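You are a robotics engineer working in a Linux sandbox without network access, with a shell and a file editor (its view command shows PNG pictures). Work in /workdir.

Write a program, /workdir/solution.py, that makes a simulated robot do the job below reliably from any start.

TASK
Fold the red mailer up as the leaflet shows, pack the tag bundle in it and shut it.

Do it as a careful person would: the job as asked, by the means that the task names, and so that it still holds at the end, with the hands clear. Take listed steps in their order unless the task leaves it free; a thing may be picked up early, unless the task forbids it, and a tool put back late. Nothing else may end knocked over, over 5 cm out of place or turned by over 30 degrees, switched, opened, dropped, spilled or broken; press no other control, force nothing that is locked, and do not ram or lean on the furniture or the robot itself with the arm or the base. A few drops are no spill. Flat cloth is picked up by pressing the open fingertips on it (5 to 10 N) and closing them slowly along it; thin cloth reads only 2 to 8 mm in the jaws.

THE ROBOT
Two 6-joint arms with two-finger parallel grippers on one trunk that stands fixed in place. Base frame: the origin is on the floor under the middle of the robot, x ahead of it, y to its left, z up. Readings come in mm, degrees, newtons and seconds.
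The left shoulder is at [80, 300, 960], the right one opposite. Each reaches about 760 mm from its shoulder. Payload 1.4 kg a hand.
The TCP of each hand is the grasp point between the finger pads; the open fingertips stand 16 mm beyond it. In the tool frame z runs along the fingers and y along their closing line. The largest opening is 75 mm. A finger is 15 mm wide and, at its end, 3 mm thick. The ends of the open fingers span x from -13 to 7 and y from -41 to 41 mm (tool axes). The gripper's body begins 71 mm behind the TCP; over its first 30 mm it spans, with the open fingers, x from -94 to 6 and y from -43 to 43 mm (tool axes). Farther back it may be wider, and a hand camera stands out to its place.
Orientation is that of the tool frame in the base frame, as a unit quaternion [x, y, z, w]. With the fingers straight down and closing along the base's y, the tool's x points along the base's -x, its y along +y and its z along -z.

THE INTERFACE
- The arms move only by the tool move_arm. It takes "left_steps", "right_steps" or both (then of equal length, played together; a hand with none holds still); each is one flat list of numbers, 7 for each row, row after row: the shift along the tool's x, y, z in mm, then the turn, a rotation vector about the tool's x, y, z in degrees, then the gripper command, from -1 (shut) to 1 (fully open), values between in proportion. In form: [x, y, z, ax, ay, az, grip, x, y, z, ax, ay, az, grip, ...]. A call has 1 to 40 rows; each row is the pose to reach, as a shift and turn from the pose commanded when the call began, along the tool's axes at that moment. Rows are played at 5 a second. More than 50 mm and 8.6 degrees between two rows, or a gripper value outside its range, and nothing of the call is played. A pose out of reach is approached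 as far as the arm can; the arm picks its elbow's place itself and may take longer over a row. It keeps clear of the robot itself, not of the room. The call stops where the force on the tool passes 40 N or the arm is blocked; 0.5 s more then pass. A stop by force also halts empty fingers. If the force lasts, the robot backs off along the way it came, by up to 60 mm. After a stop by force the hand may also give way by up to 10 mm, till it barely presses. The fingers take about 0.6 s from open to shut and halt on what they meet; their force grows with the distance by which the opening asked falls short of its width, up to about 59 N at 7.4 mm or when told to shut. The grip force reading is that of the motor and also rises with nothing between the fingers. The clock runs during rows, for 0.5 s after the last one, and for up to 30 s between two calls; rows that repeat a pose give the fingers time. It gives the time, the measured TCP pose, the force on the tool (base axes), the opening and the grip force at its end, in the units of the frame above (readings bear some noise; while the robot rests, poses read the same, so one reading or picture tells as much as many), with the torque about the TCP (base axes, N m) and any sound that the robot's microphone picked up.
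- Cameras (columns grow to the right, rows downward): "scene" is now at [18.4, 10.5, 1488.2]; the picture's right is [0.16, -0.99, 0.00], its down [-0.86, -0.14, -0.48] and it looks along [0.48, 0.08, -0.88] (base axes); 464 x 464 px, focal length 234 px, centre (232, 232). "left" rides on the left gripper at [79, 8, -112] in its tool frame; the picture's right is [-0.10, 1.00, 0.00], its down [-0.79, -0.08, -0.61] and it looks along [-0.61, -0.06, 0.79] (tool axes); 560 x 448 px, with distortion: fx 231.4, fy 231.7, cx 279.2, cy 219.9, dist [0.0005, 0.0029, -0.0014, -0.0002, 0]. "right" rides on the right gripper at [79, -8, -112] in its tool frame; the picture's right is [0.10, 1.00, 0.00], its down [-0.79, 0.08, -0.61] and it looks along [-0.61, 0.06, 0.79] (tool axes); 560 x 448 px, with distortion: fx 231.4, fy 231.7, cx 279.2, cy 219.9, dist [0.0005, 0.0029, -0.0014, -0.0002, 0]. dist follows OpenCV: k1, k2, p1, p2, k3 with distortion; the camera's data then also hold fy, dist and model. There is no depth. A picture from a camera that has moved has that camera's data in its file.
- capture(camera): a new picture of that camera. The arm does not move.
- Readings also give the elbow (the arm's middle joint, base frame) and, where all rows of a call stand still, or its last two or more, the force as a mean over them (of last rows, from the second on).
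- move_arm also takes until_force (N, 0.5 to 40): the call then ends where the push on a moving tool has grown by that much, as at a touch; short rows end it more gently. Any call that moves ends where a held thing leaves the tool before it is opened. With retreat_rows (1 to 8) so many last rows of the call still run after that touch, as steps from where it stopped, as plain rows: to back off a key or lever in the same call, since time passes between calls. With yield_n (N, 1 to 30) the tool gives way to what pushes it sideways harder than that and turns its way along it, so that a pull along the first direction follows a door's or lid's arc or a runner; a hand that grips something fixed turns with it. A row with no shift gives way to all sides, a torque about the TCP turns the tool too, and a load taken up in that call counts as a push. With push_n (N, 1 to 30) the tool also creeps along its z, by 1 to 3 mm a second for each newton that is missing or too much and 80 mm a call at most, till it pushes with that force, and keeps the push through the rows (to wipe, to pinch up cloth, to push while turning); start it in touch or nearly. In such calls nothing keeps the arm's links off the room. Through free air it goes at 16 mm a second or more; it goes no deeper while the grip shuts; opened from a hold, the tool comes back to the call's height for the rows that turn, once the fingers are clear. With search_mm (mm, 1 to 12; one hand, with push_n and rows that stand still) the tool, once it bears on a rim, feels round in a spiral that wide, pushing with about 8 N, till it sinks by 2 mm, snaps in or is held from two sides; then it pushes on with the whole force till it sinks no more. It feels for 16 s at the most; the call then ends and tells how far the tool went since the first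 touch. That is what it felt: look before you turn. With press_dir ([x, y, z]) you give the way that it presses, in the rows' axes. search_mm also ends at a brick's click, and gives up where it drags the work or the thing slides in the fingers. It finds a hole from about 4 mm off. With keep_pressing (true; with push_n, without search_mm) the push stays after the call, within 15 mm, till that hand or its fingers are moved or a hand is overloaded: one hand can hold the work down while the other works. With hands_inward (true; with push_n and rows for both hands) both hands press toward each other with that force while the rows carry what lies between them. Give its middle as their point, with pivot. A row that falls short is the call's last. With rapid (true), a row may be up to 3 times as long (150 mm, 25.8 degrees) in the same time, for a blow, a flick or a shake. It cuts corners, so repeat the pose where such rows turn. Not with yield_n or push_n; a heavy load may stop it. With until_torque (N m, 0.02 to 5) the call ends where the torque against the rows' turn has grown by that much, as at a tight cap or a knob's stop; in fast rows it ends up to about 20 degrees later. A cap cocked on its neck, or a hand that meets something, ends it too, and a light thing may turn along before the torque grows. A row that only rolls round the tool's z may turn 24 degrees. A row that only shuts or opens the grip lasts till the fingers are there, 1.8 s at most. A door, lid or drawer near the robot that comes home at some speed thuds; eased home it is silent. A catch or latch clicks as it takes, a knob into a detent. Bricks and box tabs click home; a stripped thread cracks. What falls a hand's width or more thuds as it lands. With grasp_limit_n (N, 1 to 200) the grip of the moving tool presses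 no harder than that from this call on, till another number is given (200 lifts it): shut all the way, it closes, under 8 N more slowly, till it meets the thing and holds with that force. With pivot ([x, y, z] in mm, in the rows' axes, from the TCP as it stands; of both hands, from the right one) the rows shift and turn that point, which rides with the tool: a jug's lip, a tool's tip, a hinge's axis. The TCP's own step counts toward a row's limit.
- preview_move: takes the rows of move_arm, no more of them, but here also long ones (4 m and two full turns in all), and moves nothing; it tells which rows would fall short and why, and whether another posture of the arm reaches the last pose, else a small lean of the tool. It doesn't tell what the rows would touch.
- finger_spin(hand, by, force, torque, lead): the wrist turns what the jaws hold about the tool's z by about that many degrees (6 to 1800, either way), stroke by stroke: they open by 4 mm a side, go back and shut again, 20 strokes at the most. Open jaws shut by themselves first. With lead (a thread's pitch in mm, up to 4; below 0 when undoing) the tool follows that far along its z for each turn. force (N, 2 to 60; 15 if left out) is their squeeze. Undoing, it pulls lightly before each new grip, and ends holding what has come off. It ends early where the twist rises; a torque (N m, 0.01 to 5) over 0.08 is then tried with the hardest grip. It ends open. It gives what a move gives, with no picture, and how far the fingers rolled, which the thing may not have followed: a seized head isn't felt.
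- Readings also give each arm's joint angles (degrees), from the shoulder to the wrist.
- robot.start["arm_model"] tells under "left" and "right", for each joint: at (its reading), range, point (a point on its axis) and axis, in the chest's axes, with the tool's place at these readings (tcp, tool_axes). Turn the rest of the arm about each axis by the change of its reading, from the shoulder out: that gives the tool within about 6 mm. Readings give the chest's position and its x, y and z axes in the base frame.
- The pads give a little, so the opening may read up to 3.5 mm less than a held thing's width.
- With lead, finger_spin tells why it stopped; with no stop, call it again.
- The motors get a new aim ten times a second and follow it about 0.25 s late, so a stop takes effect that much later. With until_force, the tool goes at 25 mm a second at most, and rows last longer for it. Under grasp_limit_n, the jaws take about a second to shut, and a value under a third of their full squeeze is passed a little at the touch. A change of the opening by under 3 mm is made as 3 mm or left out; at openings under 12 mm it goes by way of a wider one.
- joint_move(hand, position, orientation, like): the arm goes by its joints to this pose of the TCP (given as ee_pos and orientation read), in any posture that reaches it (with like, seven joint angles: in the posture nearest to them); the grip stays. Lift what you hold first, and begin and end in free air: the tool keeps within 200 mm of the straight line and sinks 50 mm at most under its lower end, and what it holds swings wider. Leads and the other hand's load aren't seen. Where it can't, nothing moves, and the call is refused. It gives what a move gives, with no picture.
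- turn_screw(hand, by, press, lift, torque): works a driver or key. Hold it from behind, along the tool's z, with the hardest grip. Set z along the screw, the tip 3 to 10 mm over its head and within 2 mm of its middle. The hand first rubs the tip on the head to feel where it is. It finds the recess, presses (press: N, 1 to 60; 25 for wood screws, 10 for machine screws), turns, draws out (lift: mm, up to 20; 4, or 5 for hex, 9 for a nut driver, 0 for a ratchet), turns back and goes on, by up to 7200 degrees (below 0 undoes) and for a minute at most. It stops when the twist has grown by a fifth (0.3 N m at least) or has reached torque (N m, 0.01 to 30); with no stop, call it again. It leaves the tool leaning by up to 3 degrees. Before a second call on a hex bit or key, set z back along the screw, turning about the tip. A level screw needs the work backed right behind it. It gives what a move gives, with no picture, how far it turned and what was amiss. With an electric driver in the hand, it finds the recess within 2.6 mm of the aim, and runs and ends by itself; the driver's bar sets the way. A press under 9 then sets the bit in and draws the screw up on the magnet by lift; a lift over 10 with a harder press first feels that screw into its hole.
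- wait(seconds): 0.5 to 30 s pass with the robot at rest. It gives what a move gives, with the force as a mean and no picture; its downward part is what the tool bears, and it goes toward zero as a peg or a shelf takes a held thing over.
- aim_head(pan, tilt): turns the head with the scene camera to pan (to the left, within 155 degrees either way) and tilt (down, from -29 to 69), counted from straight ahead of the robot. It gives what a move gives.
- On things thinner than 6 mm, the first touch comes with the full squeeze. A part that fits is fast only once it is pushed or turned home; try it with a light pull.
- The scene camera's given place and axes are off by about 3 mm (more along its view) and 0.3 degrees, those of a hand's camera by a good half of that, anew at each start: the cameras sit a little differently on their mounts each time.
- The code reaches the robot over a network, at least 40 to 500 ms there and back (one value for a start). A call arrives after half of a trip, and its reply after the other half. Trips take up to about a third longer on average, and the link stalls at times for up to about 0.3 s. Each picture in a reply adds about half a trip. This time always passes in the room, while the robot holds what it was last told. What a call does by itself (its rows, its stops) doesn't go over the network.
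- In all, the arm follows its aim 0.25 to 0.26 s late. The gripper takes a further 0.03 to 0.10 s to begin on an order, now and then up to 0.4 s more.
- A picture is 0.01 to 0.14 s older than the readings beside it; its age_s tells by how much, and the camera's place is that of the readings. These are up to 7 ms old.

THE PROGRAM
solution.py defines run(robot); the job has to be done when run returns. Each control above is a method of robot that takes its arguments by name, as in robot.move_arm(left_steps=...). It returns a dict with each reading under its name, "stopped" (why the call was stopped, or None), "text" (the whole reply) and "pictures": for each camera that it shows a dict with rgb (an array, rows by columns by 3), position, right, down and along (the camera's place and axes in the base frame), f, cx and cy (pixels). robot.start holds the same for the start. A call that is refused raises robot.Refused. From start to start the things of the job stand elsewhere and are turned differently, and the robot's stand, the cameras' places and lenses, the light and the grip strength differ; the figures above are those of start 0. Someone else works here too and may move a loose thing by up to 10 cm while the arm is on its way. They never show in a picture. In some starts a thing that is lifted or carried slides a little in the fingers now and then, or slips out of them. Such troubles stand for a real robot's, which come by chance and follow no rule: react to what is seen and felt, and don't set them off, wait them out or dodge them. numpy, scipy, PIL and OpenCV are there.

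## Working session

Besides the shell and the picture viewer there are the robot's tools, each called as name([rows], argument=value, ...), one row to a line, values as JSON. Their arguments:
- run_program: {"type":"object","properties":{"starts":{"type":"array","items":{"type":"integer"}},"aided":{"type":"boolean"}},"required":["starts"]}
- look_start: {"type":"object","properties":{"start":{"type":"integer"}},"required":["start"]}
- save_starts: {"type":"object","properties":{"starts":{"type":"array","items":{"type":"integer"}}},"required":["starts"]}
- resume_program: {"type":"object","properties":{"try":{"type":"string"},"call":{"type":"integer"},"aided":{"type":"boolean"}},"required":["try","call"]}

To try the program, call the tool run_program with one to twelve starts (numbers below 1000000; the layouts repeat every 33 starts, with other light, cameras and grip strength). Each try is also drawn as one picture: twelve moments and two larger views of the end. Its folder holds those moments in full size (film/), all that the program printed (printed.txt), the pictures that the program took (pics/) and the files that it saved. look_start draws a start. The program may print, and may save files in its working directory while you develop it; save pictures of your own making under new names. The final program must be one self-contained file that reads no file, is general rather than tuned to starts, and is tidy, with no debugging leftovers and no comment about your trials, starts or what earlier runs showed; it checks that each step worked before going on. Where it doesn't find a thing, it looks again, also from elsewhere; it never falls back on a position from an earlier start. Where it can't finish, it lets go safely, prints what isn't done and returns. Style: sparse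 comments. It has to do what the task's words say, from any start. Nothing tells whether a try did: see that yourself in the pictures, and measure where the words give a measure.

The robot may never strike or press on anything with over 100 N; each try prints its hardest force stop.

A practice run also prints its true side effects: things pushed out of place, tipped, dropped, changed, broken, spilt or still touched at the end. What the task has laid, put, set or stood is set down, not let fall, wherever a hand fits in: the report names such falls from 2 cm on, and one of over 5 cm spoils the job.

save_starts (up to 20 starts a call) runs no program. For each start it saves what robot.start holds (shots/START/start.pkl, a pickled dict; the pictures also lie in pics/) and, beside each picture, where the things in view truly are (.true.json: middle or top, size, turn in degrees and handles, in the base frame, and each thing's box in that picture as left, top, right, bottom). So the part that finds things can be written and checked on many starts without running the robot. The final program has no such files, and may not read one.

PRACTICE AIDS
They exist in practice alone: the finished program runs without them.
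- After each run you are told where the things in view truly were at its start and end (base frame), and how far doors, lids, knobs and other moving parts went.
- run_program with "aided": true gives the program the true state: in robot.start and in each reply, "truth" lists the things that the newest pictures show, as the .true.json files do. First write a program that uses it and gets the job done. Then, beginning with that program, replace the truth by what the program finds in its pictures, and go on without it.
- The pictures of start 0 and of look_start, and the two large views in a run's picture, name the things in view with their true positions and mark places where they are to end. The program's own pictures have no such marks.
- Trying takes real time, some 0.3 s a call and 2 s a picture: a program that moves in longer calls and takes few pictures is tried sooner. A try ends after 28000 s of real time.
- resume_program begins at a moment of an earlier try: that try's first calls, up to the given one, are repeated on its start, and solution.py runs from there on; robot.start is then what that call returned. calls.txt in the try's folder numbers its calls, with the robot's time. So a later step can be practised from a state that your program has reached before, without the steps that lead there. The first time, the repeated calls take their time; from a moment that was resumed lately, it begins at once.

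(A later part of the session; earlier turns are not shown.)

```bash
cd /workdir && ls && wc -l dev/[a-m]_*.py
```

```text
__pycache__
dev
dry.sh
ends.py
final.py
l
lib.py
mk.sh
o
packed.py
pics
runs
sheet.py
shots
shoves.py
solution.py
start0
tab.py
v
   136 dev/a_kin.py
   141 dev/b_model.py
   265 dev/c_view.py
   153 dev/d_arm.py
    73 dev/e_room.py
   119 dev/f_hands.py
   183 dev/g_eyes.py
   325 dev/h_move.py
   614 dev/k_job.py
    93 dev/m_run.py
  2102 total
```

```bash
cd /workdir && cat dev/k_job.py
```

```text
# ---------------------------------------------------------------- folding

LENGTH = {'front': 157, 'back': 157, 'lid': 145, 'tuck': 137, 'outer': 93, 'top': 87, 'ear': 43, 'wing': 83}
WORKER = {-1: 'left', 1: 'right'}
WALLS = 'front', 'back'
LID_DEPTH = 78  # from the TCP to the crease of the pinched lid
SLANTS = 28, 31, 34, 37  # how far a hand that folds a side wall may lean toward the robot
TUCKED = 122  # far enough for the tuck flap to pass inside the front wall, but it stays springy and holds the lid


def moment(kind, angle):
    """What it takes to fold a crease so far, in N mm."""
    return 0.028 * LENGTH[kind] * np.clip(0.41 * angle + 8, 0, max(angle, 0))


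def pad(R, toward, width):
    """The end of the pad of the finger that lies toward a side."""
    return vec(1, np.sign(R[:, 1] @ toward) * width / 2, 16)


def side_angles(s, outer, top, inner):
    return {('outer', s): outer, ('top', s): top, ('inner', s): inner}


def front_push(box, lean, angle, share=1.0):
    """The outer pad on the front wall, at first on its overhanging edge; the tool starts with this lean."""
    width = np.interp(angle, (0, 40, 90), (75, 70, 30))
    R = frame(box.way(0.1, sin(np.interp(angle, (0, 60), (lean, 10))), -1), box.way(-1, 0))
    if angle < 80:
        depth = np.interp(angle, (30, 70), (lean - 2, 8))
        p, push = box.at(-42, -WALL - 45.5 * cos(angle), 0.8 + 45.5 * sin(angle)) + R[:, 2] * depth, box.way(0, 4)
    else:
        p = box.but({'front': angle}).at(-42, -WALL - 38, 0, 'front')
        push = moment('front', angle) / 38 * box.way(0, sin(angle), cos(angle))
    return Aim(p, R, width, push * share, pad(R, box.way(0, -1), width))


def wall_grip(box, angle, width=SHUT):
    box = box.but({'front': angle})
    return Aim(box.at(-42, -WALL - 22, CARD / 2, 'front'), frame(box.way(0, 1, 0, 'front'), box.way(-1, 0)), width)


def side_grip(box, tilt, width=SHUT):
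    return Aim(box.at(-78, -20, 28), frame(box.way(0, sin(tilt), -cos(tilt)), box.way(0, -1)), width)


def way_to(start, end):
    return places_between(start, vec(*end[:2], start[2] + wrap(end[2] - start[2])))


class Folder(Mover):
    def __init__(self, robot):
        super().__init__(robot)
        self.lid_depth, self.slant = LID_DEPTH, SLANTS[0]

    def hold(self, hand, work, boxes, spots, force=20, gripping=False):
        """Pins the card down on one of these spots, clear of the other hand's work and of the card in all these states."""
        card = np.vstack([raised_points(box) for box in boxes])
        work = work[::max(len(work) // 7, 1)] + work[-1:]
        out = outward(hand, self.box.origin)[0]

        def options():
            for tilt in (30, 20, 42):
                for azimuth in (0, 25, 50, -25, 75):
                    for roll in (0, 45, -45, 90, -90):
                        R = frame(pointing(out - SIGN[hand] * azimuth, tilt), -pointing(out, 90)) @ spin([0, 0, roll])
                        yield from (Aim(self.box.at(u, v, CARD), R, tip=lowest_tip(R)) for u, v in spots)

        def room(aim):
            own = min(self.room(hand, [aim, aim.shifted(-aim.R[:, 2] * 60)], work[-1]), hand_gap(aim, card).min(initial=99) + 6)
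            return own if own < 4 else min(own, self.room(OTHER[hand], work, aim, alone=False))

        aim = choose(options(), room)
        if not gripping and self.room(hand, [aim], alone=False) < min(room(aim), 15):
            self.park(OTHER[hand])
        self.travel(hand, aim.shifted(-aim.R[:, 2] * 60))
        self.confirm()
        self.go(hand, aim.shifted(-aim.R[:, 2] * 4), speed=100)
        self.go(hand, aim.shifted(UP * 2), aim.but(push=-UP * 4), aim.but(push=-UP * force), speed=50)

    def skis(self, s, tilt=54, turn=0):
        """The orientation in which the slopes of both fingers lie level across a side of the box."""
        way = self.box.way(-s * cos(turn), sin(turn))
        return frame(way * sin(tilt) - UP * cos(tilt), way)

    def steady(self, s, work, spot=(78, -12), width=24):
        """Holds the box down by a finished side wall."""
        hand, p = WORKER[s], self.box.at(s * spot[0], spot[1], 48.6)
        aims = (Aim(p, self.skis(s, tilt, turn), width, tip=vec(-15, 0, 6)) for tilt in (44, 50, 55) for turn in (0, -10, -20, 10, -30))
        aim = choose(aims, lambda aim: min(self.room(hand, [aim], work[0]), self.room(OTHER[hand], work, aim, alone=False) - 4), 14)
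        starts = aim.shifted(UP * 30), aim.shifted(UP * 5 - 28 * aim.R[:, 2])
        self.travel(hand, choose(starts, lambda start: hand_gap(start, self.things()).min(), 10, -np.inf))
        self.confirm()
        self.go(hand, aim.shifted(UP * 3), *[aim.but(push=-UP * force) for force in (7, 7, 11, 17)], speed=50)
        self.see()

    def ear_press(self, s, angles, alongs, force=0):
        """The fingers on the top edges of a side's ears, so far along them, with the walls at these angles."""
        box = self.box.but(dict(zip(WALLS, angles)))
        front, back = (box.at(s * (EAR + along), k * (WALL + 54.3 - 0.6 * along), 0.8, (wall + ' ear', s))
                       for wall, k, along in zip(WALLS, (-1, 1), alongs))
        _, span, rise = (back - front) @ box.R
        R = spin(box.way(np.degrees(np.arctan2(rise, max(span, 50))), 0)) @ self.skis(s)
        return Aim((front + back) / 2, R, max(span - 11, SHUT), -UP * force, vec(-21, 0, 0))

    def wall_angles(self):
        return vec(*(self.box.angles[wall] for wall in WALLS))

    def raise_walls(self, s):
        """Draws the front and back walls upright by the ears of one side, and holds them so."""
        hand, press, drift = WORKER[s], partial(self.ear_press, s), 0
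        for _ in range(5):
            angles = self.wall_angles()
            aside = np.interp(angles.min(), (50, 66), (-0.5, 1.5)) - drift
            options = (vec(a + aside, a - aside) for a in np.arange(26, 36, 0.5))
            alongs = choose(options, lambda option: OPEN - press(angles, option).width, 0, -np.inf)
            self.travel(hand, press(angles, alongs).shifted(UP * 30))
            self.confirm()
            self.go(hand, press(angles, alongs).shifted(UP * 3), *[press(angles, alongs, force) for force in (7, 7, 14, 14)], speed=50)
            for goal, force in ((72, 18), (90, 18), (91, 18)):
                ends = np.maximum(angles, goal)
                self.play({hand: [press(a, alongs, force) for a in np.linspace(angles, ends, int((ends - angles).max() / 5) + 2)[1:]]})
                box, tool = self.see(dict(zip(WALLS, ends))), self.arms[hand].actual(vec(-21, 0, 0))
                angles = self.wall_angles()
                touches = (tool.p + box.way(0, k * (tool.width + 11) / 2) for k in (-1, 1))
                alongs = vec(*(s * box.local(p, (wall + ' ear', s))[0] - EAR for wall, p in zip(WALLS, touches)))
                print('    alongs', alongs, self.box.local(tool.p), tool.width)  #D
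                if angles.min() > 85 or alongs.max() > 40:
                    break
            if angles.min() > 85 and alongs.max() < 33:
                return
            # the fingers have slid along the ears; the walls now rest steeper, which gives a better hold
            drift += np.clip((box.local(tool.p)[1] - 0.8) / 2, -2, 2)
            self.let_go(hand)
            self.see({'front': 66, 'back': 64})
        raise Trouble("the front and back walls don't come upright")

    def release(self, hand):
        self.let_go(hand)
        self.park(hand, OTHER[hand])

    def pry(self, hand, edge, angles, force):
        """Lifts a flat flap by the friction of a pad on its cut edge; gives the way off it."""
        def pushed(angle, along, down=0, out=0):
            aim, inward = edge(angle)
            return aim.shifted(-inward * out, push=inward * along - UP * down)
        self.travel(hand, pushed(0, 0, out=4).shifted(UP * 30))
        self.go(hand, pushed(0, 0, out=4).shifted(UP * 3), speed=80)
        touch = (0, 1, 4), (0, 5, 4), (0, 5, 4), (3, 5, 2), (6, 4), (6, 4), (force(0) + 1, 2.5), (force(0), 1)
        self.play({hand: [pushed(0, *x) for x in touch] + [pushed(a, force(a)) for a in angles]})
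        return pushed(angles[-1], 0), pushed(angles[-1] * 0.8, 0, out=22)

    # ------------------------------------------------------------ back wall

    def lid_edge(self, chord):
        box = self.box
        R, r = frame(box.way(0, -sin(4), -cos(4)), box.way(-1, 0)), TIP - WALL - min(chord, 45) ** 2 / 400
        return (Aim(box.at(0, WALL + r * cos(chord), r * sin(chord) + 0.2), R, 70, tip=pad(R, box.way(0, 1), 70)),
                box.way(0, -cos(chord), -sin(chord)))

    def lid_grip(self, back, bend, width=SHUT, share=0.0, place=None):
        box = Mailer(self.box.place if place is None else place, {'back': back, 'lid': bend})
        force = share * (moment('back', back) + moment('lid', -bend)) / (LID - WALL)
        return Aim(box.at(0, LID, CARD / 2, 'lid'), frame(box.way(0, -1, 0, 'lid'), box.way(-1, 0)), width,
                   force * box.way(0, 0, 1, 'back'), vec(1, 0, self.lid_depth))

    def lift_lid(self):
        hand = 'left'
        # a first lift leaves the edge just off the table, where the pad gets below it
        self.go(hand, *self.pry(hand, self.lid_edge, np.arange(1, 20, 2), lambda a: 7), speed=60)
        for _ in range(5):
            self.pry(hand, self.lid_edge, np.r_[1:30:2, 31:65:3], lambda a: np.interp(a, (15, 40, 55), (4, 2, 1)))
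            self.go(hand, self.lid_edge(0)[0].but(p=self.box.at(0, 84, 98), push=self.box.way(0, -1.5)), speed=70)
            back = self.see({'back': 33, 'lid': 59}, {'back': 0, 'lid': 0}).angles['back']
            if back > 15:
                return self.pinch_lid(back, 88 - back)
            self.box = self.box.but({'back': 0, 'lid': 0})
        raise Trouble("the lid doesn't lift")

    def pinch_lid(self, back, bend):
        self.lid_depth = LID_DEPTH
        self.go('left', self.lid_grip(back, bend, 30), *[self.lid_grip(back, bend)] * 4, speed=60, grasp_limit_n=40)
        crease, tool = self.see({'back': back, 'lid': bend}).at(0, LID, CARD / 2, 'lid'), self.arms['left'].actual()
        self.lid_depth = (crease - tool.tcp()) @ tool.R[:, 2]

    def take_lid(self):
        """Takes the raised lid between the fingers, coming from its side."""
        self.lid_depth, back = LID_DEPTH, self.box.angles['back']
        rest, bend = self.box.angles['lid'], self.upright(self.box.place) - back

        def way_in(turn):
            wide = self.lid_grip(back, turn, OPEN)
            wide = wide.shifted(self.box.but({'lid': turn}).way(0, 0, np.clip(95 * sin(rest - turn), -45, 45), 'lid'))
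            return [wide.shifted(self.box.way(-150, 0)), wide]
        aside, wide = choose(map(way_in, np.arange(max(rest, bend - 20), bend + 25, 5)), partial(self.room, 'left'), 5)
        self.travel('left', aside)
        self.confirm()
        self.go('left', wide, speed=90)
        self.pinch_lid(back, bend)

    def upright(self, place):
        """The angle at which the left arm can hold the lid with the blank at a place."""
        return choose(range(82, 120, 4), lambda back: self.arms['left'].joints(self.lid_grip(back, 0, place=place).shifted(UP * 4))[1], 8)

    def back_wall(self):
        grip, flat = self.lid_grip, self.box.at(0, TIP, 0, 'tuck')[2] < TABLE + 60
        if flat:
            self.box = Mailer(self.box.place)
            self.bring_blank()
        self.loose |= {'back', 'lid'}
        self.hold('right', [self.lid_edge(0)[0], self.lid_edge(40)[0], grip(90, 0), grip(140, -45)],
                  [self.box.but({'back': 140, 'lid': -45})], [(0, -18), (15, -18)])
        self.see()
        self.lift_lid() if flat else self.take_lid()
        self.go('left', *[grip(*x, share=1) for x in ((42, 45), (55, 32), (72, 16), (90, 0)) if x[0] > self.box.angles['back']], speed=60)
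        self.go('left', *[grip(*x, share=1) for x in ((110, -20), (125, -35), (140, -45))], speed=70)
        self.peek()  #D
        self.go('left', grip(120, -30, share=0.5), grip(100, -15), grip(82, 0), speed=70)
        self.see({'back': 82, 'lid': 0})
        self.go('left', grip(82, 0).shifted(UP * 4))
        self.let_go('right')
        self.park('right')
        self.drag_by_lid()

    def drag_by_lid(self):
        """Takes the blank to where its front wall sticks out over the table's edge."""
        goal = choose((self.edge_place + (x, 0, 0) for x in range(14)), lambda place: self.front_room(Mailer(place), 8), 2, -np.inf)
        path = way_to(self.box.place, goal)
        backs = np.maximum.accumulate([self.upright(place) for place in path])
        back, aim = backs[-1], goal
        self.go('left', *[self.lid_grip(a, 0, place=place).shifted(UP * 4) for a, place in zip(backs, path)], speed=100)
        self.box = self.box.but({'back': back, 'lid': 0})
        for _ in range(2):
            self.box = self.box.at_place(goal)
            miss = (Mailer(goal).at(-42, -RIM) - self.see().at(-42, -RIM))[0]
            if not 1.5 < abs(miss) < 25:
                break
            aim = aim + (miss, 0, 0)
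            self.go('left', self.lid_grip(back, 0, place=aim).shifted(UP * 4), speed=50)
        box, wide = self.box, self.lid_grip(back, 0, OPEN, place=aim)
        self.hold('right', [self.arms['left'].aim, wide], [box], [(104, 0), (150, 0)], 12, gripping=True)
        self.go('left', wide, wide.shifted(box.way(-150, 0)), speed=100)
        self.box = box.but({'back': 72, 'lid': -12})
        self.let_go('right')
        self.park()

    # ------------------------------------------------------------ front wall

    def front_room(self, box, lean):
        return self.room('left', [front_push(box, lean, 0, 0).shifted(box.way(0, -lean / 2))])

    def front_wall(self):
        hand = 'left'
        overhang = self.table.front - self.box.at(-42, -RIM)[0]
        if not 4 < overhang < 35 or abs(wrap(self.box.place[2] + 85)) > 18 or self.front_room(self.box, 6) < 0:
            self.take_lid()
            self.drag_by_lid()
            self.see()
        self.loose.add('front')
        lean = choose(range(16, 5, -1), partial(self.front_room, self.box), 1)

        def push(angle, share=1.0):
            return front_push(self.box, lean, angle, share)
        self.hold('right', [push(a) for a in range(0, 141, 20)] + [wall_grip(self.box, 88)],
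                  [self.box.but({'front': a}) for a in (90, 140)], [(40, 22), (55, 10)], 24)
        start = front_push(self.see(), lean, 0, 0).shifted(self.box.way(0, -lean / 2))
        self.travel(hand, start.shifted(self.box.way(0, 12, 30)))
        self.go(hand, start.shifted(UP * 14), start, push(0), speed=35)
        self.play({hand: [push(a) for a in np.r_[0, 0:40:2.5]]})
        self.peek()  #D
        self.play({hand: [push(a) for a in range(40, 141, 5)] + [push(a, 0) for a in range(135, 80, -10)]})
        if self.see({'front': 80}, {'front': 0}).angles['front'] < 50:
            raise Trouble("the front wall doesn't lift")
        self.go(hand, wall_grip(self.box, 88, 30), *[wall_grip(self.box, 88)] * 3, speed=60, grasp_limit_n=30)
< truncated lines 277-357 >
... wall, which is turned by over against the outer wall."""
        box = self.box
        bent = box.but(side_angles(s, outer, over / 2, over / 2))
        p, R = bent.at(s * (INNER + reach), -6, 0, ('inner', s)), self.side_lean(s, lean)
        arms = [box.local(p) - box.local(bent.at(s * u, 0, 0.8, on)) for u, on in ((SIDE, 'bottom'), (130, ('top', s)))]
        force = np.linalg.solve([(-a[2], s * a[0]) for a in arms], [moment('outer', outer), moment('top', over / 2)])
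        force *= share * min(1, 4.5 / max(np.linalg.norm(force), 1e-6))
        tip = pad(R, box.way(-s, 0), width + np.interp(outer + over, (170, 200), (5.6, 0))) + (5, 0, 0)
        return Aim(p, R, width, box.way(s * force[0], 0, force[1]), tip)

    def lift_side(self, s):
        for _ in range(6):
            if self.box.at(s * END, 0, 0, ('inner', s))[2] > TABLE + 11 or self.box.angles['outer', s] > 30:
                return
            self.go(WORKER[s], *self.pry(WORKER[s], partial(self.side_edge, s), np.arange(4, 77, 6), lambda a: 4), speed=60)
            self.see(side_angles(s, 0, 17, 3), side_angles(s, 0, 0, 0))
        raise Trouble("a side doesn't lift")

    def roll_side(self, s, held, ease):
        hand, way, push = WORKER[s], self.box.way, partial(self.side_push, s)
        if self.box.angles['outer', s] < 75:
            under = push(0, 25, 50, share=0)
            self.travel(hand, under.shifted(way(s * 45, 0, 25)))
            self.go(hand, under.shifted(way(s * 30, 0)), under, push(10, 42, 50, share=0.5), push(35, 50, 45), push(50, 54, 35),
                    push(65, 60, 22, 25), push(80, 66, 10, 45), push(90, 75, 0, 56, 30), speed=45)
        else:
            self.travel(hand, push(90, 75, 0, 56, 30, 0).shifted(UP * 20))
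        if 'front' in self.loose:
            # walls that lean in would prop the top strip
            front, back = (self.box.angles[wall] for wall in WALLS)
            over = np.clip(max(front, back) - 88, 0, 3) + ease
            self.press_walls(held, OTHER[hand], 1.6 * over, np.clip((back - front) / 2, -3, 3), 17 - 2.5 * over)
        self.go(hand, *[push(*x, 32) for x in ((88, 105, -5, 56), (88, 130, -12, 54), (90, 152, -20, 42))], speed=45)
        self.peek()  #D

    def press_walls(self, held, hand, wider, aside, force):
        self.go(hand, *[held.but(width=max(held.width + wider, SHUT), push=self.box.way(0, aside, -force))] * 3, speed=30)
        self.peek()  #D

    def side_pinch(self, s, u, z, width=None, slant=None):
        """One finger at this place on the inner wall, the other on the outer wall's top edge."""
        R, gap = self.side_lean(s, -20, slant), (SIDE + CARD / 2 - u) * cos(20) + (48.6 - z) * sin(20)
        return Aim(self.box.at(s * u, -6, z), R, gap if width is None else width, tip=pad(R, self.box.way(-s, 0), gap) + (5, 0, 0))

    def side_room(self, s, held, slant):
        pinches = [self.side_pinch(s, u, z, slant=slant) for u, z in ((62, 19), (75, 8))]
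        return self.room(WORKER[s], pinches, held.but(push=-UP * 8), alone=False)

    def lock_side(self, s, held):
        """Pinches the doubled wall and slides down it till the tab drops into its slot; whether it has."""
        hand, pinch = WORKER[s], partial(self.side_pinch, s)
        self.heard, shut = '', pinch(75.2, 22.5, SHUT)
        self.go(hand, pinch(62, 19), pinch(62, 19), speed=40)
        self.go(hand, pinch(68, 20.5, SHUT), *[shut] * 4, grasp_limit_n=30)
        self.peek()  #D
        for squeeze, down in ((5, 12), (18, 21)):
            if 'click' not in self.heard:
                self.go(hand, shut, shut, shut.shifted(-UP * down), speed=15, grasp_limit_n=squeeze)
                self.peek()  #D
            # it only takes while the front and back walls are square
            for press in ((0, 0, 17), (-3, 0, 20), (-3, 4, 20), (-3, -4, 20), (6, 0, 9), (0, 0, 14), (-7, 0, 23)):
                if 'click' not in self.heard and 'front' in self.loose:
                    self.press_walls(held, OTHER[hand], *press)
        self.go(hand, shut.shifted(-UP * 5), *[shut.shifted(-UP * 5, width=34)] * 3, grasp_limit_n=200)
        self.go(hand, shut.shifted(UP * 35, width=34), shut.shifted(self.box.way(s * 25, 0, 60), width=34), speed=90)
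        return 'click' in self.heard

    def tab_shows(self, s):
        """Whether the holding hand's camera sees a side's white tab out of its slot."""
        view = self.look(WORKER[-s])
        sweep = np.array([self.box.at(s * u, v, z) for u, z in ((72, 3), (48, 3), (28, 30), (36, 40)) for v in (-7, 7)])
        green = view.rgb[..., 1][view.paint([sweep]) > view.hidden]
        return len(green) < 100 or (green > 1.7 * np.median(green) + 30).sum() > 6

    def side(self, s):
        self.centre_box()
        self.loose |= set(side_angles(s, 0, 0, 0))
        push, self.slant = partial(self.side_push, s), SLANTS[0]
        if 'front' in self.loose:
            self.raise_walls(-s)
        else:
            self.steady(-s, [self.side_edge(s, 76)[0], push(90, 75, 0, 56, 30), push(90, 152, -20, 42, 32), push(90, 180, -20, 12, 25)])
        held = self.arms[WORKER[-s]].aim
        self.slant = choose(SLANTS, partial(self.side_room, s, held), 14, -np.inf)
        print('    slant', self.slant, round(self.side_room(s, held, self.slant)))  #D
        done = dict.fromkeys([*side_angles(s, 0, 0, 0), ('front ear', s), ('back ear', s), *WALLS], 90)
        self.lift_side(s)
        for ease in (0, 1, -1):
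            self.roll_side(s, held, ease)
            self.box = self.box.but(done)
            if not self.lock_side(s, held):
                self.press_walls(held, WORKER[-s], 0, 0, 17)
                tab = self.tab_shows(s)
                if self.see({}, side_angles(s, 88, 55, 85), side_angles(s, 60, 50, 60)).angles['outer', s] < 84 or tab:
                    continue
            self.box, self.loose = self.box.but(done), self.loose - set(done)
            return self.release(WORKER[-s])
        raise Trouble("a side wall's tab doesn't go into its slot")

    # ------------------------------------------------------------ lid

    def wing_tilt(self, s, turn):
        return self.box.R @ spin([0, 0, -s * turn]) @ frame((-s * sin(50), 0, -cos(50)), (s, 0, 0))

    def wing_grip(self, s, angle, width=SHUT):
        p = self.box.but({'lid': 0, ('wing', s): angle}).at(s * (WING + 16), LID + 48, CARD / 2, ('wing', s))
        return Aim(p, self.wing_tilt(s, angle), width, tip=vec(-5, 0, 16))

    def wing_squeeze(self, s, angle, lid=0, behind=0, reach=23):
        """The front finger on the wing, the other one behind the lid."""
        box = self.box.but({'lid': 0})
        p, R = box.but({('wing', s): angle, 'lid': lid}).at(s * (WING + reach), LID + 52, 0, ('wing', s)), self.wing_tilt(s, 0)
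        width = box.local(p, 'lid')[2] + behind
        tip = pad(R, box.way(0, -1), width + np.interp(angle, (70, 110), (5.6, 0))) - (6, 0, 0)
        return Aim(p, R, width, box.way(-s * np.interp(angle, (60, 100, 140), (0, 3.5, 0)), 0), tip)

    def turn_wing(self, s):
        hand, grip, way = WORKER[s], partial(self.wing_grip, s), self.box.way
        start = grip(0, 60).shifted(way(0, 8))
        self.travel(hand, start.shifted(way(s * 45, 0, 15)))
        self.go(hand, start, grip(0, 30), *[grip(0)] * 3, speed=80, grasp_limit_n=25)
        self.play({hand: [grip(a) for a in np.linspace(5, 116, 23)]})
        self.pause(6)
        self.play({hand: [grip(a) for a in np.linspace(109, 66, 7)] + [grip(66, 16)] * 2})
        self.go(hand, grip(66, 16).shifted(way(s * 22, -30, 10)), speed=80)
        self.go(hand, self.wing_squeeze(s, 60, 0, 40).shifted(way(s * 45, -6, 5)))

    def squeeze_wing(self, s, most):
        hand, squeeze, way = WORKER[s], partial(self.wing_squeeze, s), self.box.way
        first, lid = min(self.box.angles['wing', s], 70), self.box.angles['lid']
        start = squeeze(first, lid, 40, 27)
        self.travel(hand, start.shifted(way(s * 45, -6, 5)))
        self.go(hand, start.shifted(way(s * 12, 0)), speed=80)
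        self.go(hand, squeeze(80, lid, 40, 26), squeeze(95, lid / 2 - 4, 38, 24), squeeze(115, -13, 36), squeeze(128, -8, 15),
                squeeze(142), squeeze(most), squeeze(most), speed=45, grasp_limit_n=25)
        self.pause(4)
        self.peek()  #D
        loose = squeeze(most).about(POINT).but(width=62).shifted(way(0, -17))
        self.go(hand, loose, loose.shifted(way(s * 75, 0, 15)), speed=60)

    def wing(self, s):
        name, grip = ('wing', s), partial(self.wing_grip, s)
        self.centre_box()
        self.loose.add(name)
        self.steady(-s, [grip(0), grip(60), grip(115), self.wing_squeeze(s, 165)])
        for most in (159, 159, 164, 169, 174):
            self.turn_wing(s) if self.box.angles[name] < 40 else self.squeeze_wing(s, most)
            # a wing that stands out more would jam on the side wall
            if self.see(*({name: a, 'lid': -3} for a in (88, 62, 0))).angles[name] > 84.5:
                self.loose.remove(name)
                return self.release(WORKER[-s])
        raise Trouble("a wing doesn't stay folded")

    def tuck_grip(self, lid, tuck, width=SHUT):
        box = self.box.but({'lid': lid, 'tuck': tuck})
        return Aim(box.at(-25, TUCK + 12, CARD / 2, 'tuck'), frame(box.way(0, -1, 0, 'tuck'), box.way(-1, 0)), width)

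    def tuck_squeeze(self, lid, tuck, tilt=8, behind=0, reach=28, force=0):
        """One finger on the tuck flap, the other behind or on the lid."""
        box = self.box.but({'lid': lid, 'tuck': tuck})
        lean = np.interp(self.bench_place[0], (410, 480), (16, 25))
        p, R = box.at(-12, TUCK + reach, 0, 'tuck'), box.R @ spin([tilt, 0, 0]) @ frame((sin(lean), 0, -cos(lean)), (-1, 0, 0))
        width = box.local(p, 'lid')[2] / cos(lid - tilt) + behind
        tip = pad(R, box.way(0, -1), width + np.interp(tuck + lid - tilt, (70, 110), (5.6, 0))) + (6, 0, 0)
        return Aim(p, R, width, unit(box.at(-12, LID, 0, 'lid') - p) * force, tip)

    def lid_press(self, lid, tilt, width, force):
        p, R = self.box.but({'lid': lid}).at(-12, TUCK - 26, 0, 'lid'), self.tuck_squeeze(lid, 90, tilt).R
        return Aim(p, R, width, -UP * force, pad(R, self.box.way(0, 1), width) + (6, 0, 0))

    def fold_tuck(self):
        """Creases the tuck flap; whether it has."""
        hand, grip, box = 'left', self.tuck_grip, self.box
        tilts, out = np.clip(box.angles['tuck'] - 10, 8, 45) + np.arange(0, 25, 6), box.way(0, 45, 0, 'tuck')

        def wide(tilt):
            return grip(0, tilt, 70).but(p=box.at(-25, TUCK + 12, CARD / 2, 'tuck'))
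        tilt = choose(tilts, lambda tilt: self.room(hand, [wide(tilt).shifted(out)]), 4)
        self.travel(hand, wide(tilt).shifted(out))
        self.go(hand, wide(tilt), grip(4, tilt, 30), *[grip(4, tilt)] * 3, speed=80, grasp_limit_n=25)
        self.play({hand: [grip(4 - 30 * t, tilt + (108 - tilt) * t) for t in np.linspace(0.05, 1, 22)]})
        self.pause(6)
        held = self.arms[hand].width > CARD / 2
        self.play({hand: [grip(-26 + 28 * t, 108 - 47 * t) for t in np.linspace(0.12, 1, 8)] + [grip(2, 61, 24)] * 2})
        self.go(hand, grip(2, 61, 24).shifted(-grip(2, 61).R[:, 2] * 40), speed=80)
        self.see({'lid': -4, 'tuck': 60}, {'lid': -8})
        if held:
            self.box = self.box.but({'tuck': 61})
        return self.box.angles['tuck'] > 35

    def lid_lift(self, angle):
        """The shut fingers below the lid, so far round its crease."""
        radius = np.interp(angle, (0, 84), (80, 98))
        return Aim(self.box.at(-42, WALL - radius * sin(angle), 47 + radius * cos(angle)), self.tuck_squeeze(0, 90, 43).R)

    def reopen_lid(self):
        sweep = [self.lid_lift(a) for a in np.arange(min(self.box.angles['lid'] + 35, 84), -18, -7)]
        self.steady(1, sweep[::2], (82, -42), SHUT)
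        self.travel('left', sweep[0].shifted(self.box.way(0, -35, 10)))
        self.go('left', *sweep, speed=50)
        self.pause(3)
        self.let_go('left')
        self.see(*({'lid': -3, 'tuck': a} for a in (45, 20, 0)))
        self.let_go('right')
        self.park()

    def bend_tuck(self):
        """Takes the tuck flap and the upright lid between the fingers, and bends the flap in."""
        hand, grip, squeeze = 'left', self.tuck_grip, self.tuck_squeeze
        self.steady(1, [grip(4, 8), grip(-11, 58), grip(-26, 108), squeeze(15, 64, 0, 25), squeeze(0, 165)], (78, -31), 12)
        if not any(self.fold_tuck() for _ in range(2)):
            raise Trouble("the tuck flap doesn't fold")
        start = squeeze(self.box.angles['lid'] - 3, 58, 8, 25, 31)
        self.travel(hand, start.shifted(self.box.way(0, 8, 20)))
        self.go(hand, start.shifted(self.box.way(0, 4, 4)), squeeze(8, 60, 4, 25, 31, 0.5), squeeze(16, 68, -2, 20, 30, 1),
                squeeze(20, 80, -8, 15, force=2), squeeze(22, 95, -8, 10, force=3), squeeze(22, 106, -8, 8, force=4),
                speed=45, grasp_limit_n=40)
        # the opening that clamps the flap at the right angle depends on where the finger has landed on it
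        crease, arm = self.see({'lid': 22, 'tuck': 104}).at(-12, TUCK, CARD / 2, 'lid'), self.arms[hand]
        reach = np.clip(np.linalg.norm((arm.actual(arm.aim.tip).p - crease) @ self.box.R[:, 1:]), 16, 35)
        print('    reach', round(reach, 1))  #D
        self.go(hand, *[squeeze(24, TUCKED, -8, reach=reach, force=2)] * 4, speed=45)
        self.peek()  #D
        self.let_go('right')
        return reach

    def lid(self):
        hand, press = 'left', self.lid_press
        self.loose |= {'lid', 'tuck'}
        if self.box.angles['lid'] < 68:
            self.centre_box()
            if self.box.angles['lid'] > 12:
                self.reopen_lid()
            reach = self.bend_tuck()
            self.play({hand: [self.tuck_squeeze(a, TUCKED, a - 32, reach=reach) for a in range(27, 76, 4)]})
            self.peek()  #D
            self.go(hand, press(75, 25, 42, 2), speed=45)
        else:
            self.travel(hand, press(50, 5, 52, 0))
        self.go(hand, press(78, 5, 52, 3), speed=45)
        self.go(hand, press(89, 0, 56, 5), press(93, 0, 56, 10), press(93, 0, 56, 10), speed=30)
        self.peek()  #D
        self.box = self.box.but({'lid': 91, 'tuck': 88})
        self.park('right')
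        # a crease that is held for a while springs back less
        self.pause(8)
        self.let_go(hand, 110)
        self.inspect_lid()

    def inspect_lid(self):
        """Looks at the lid from above, then from the side."""
        outcomes = [{'lid': lid, 'tuck': tuck} for lid, tuck in ((90, 88), (72, 75), (50, 60), (15, 60))]
        box = self.see(*outcomes, place=(15, 15, 8))
        self.park()
        self.travel('right', self.wing_squeeze(1, 60, 0, 40).but(p=box.at(150, 0, 75)))
        if self.see(*outcomes).angles['lid'] > 84:
            self.loose -= {'lid', 'tuck'}
        self.park('right')
```

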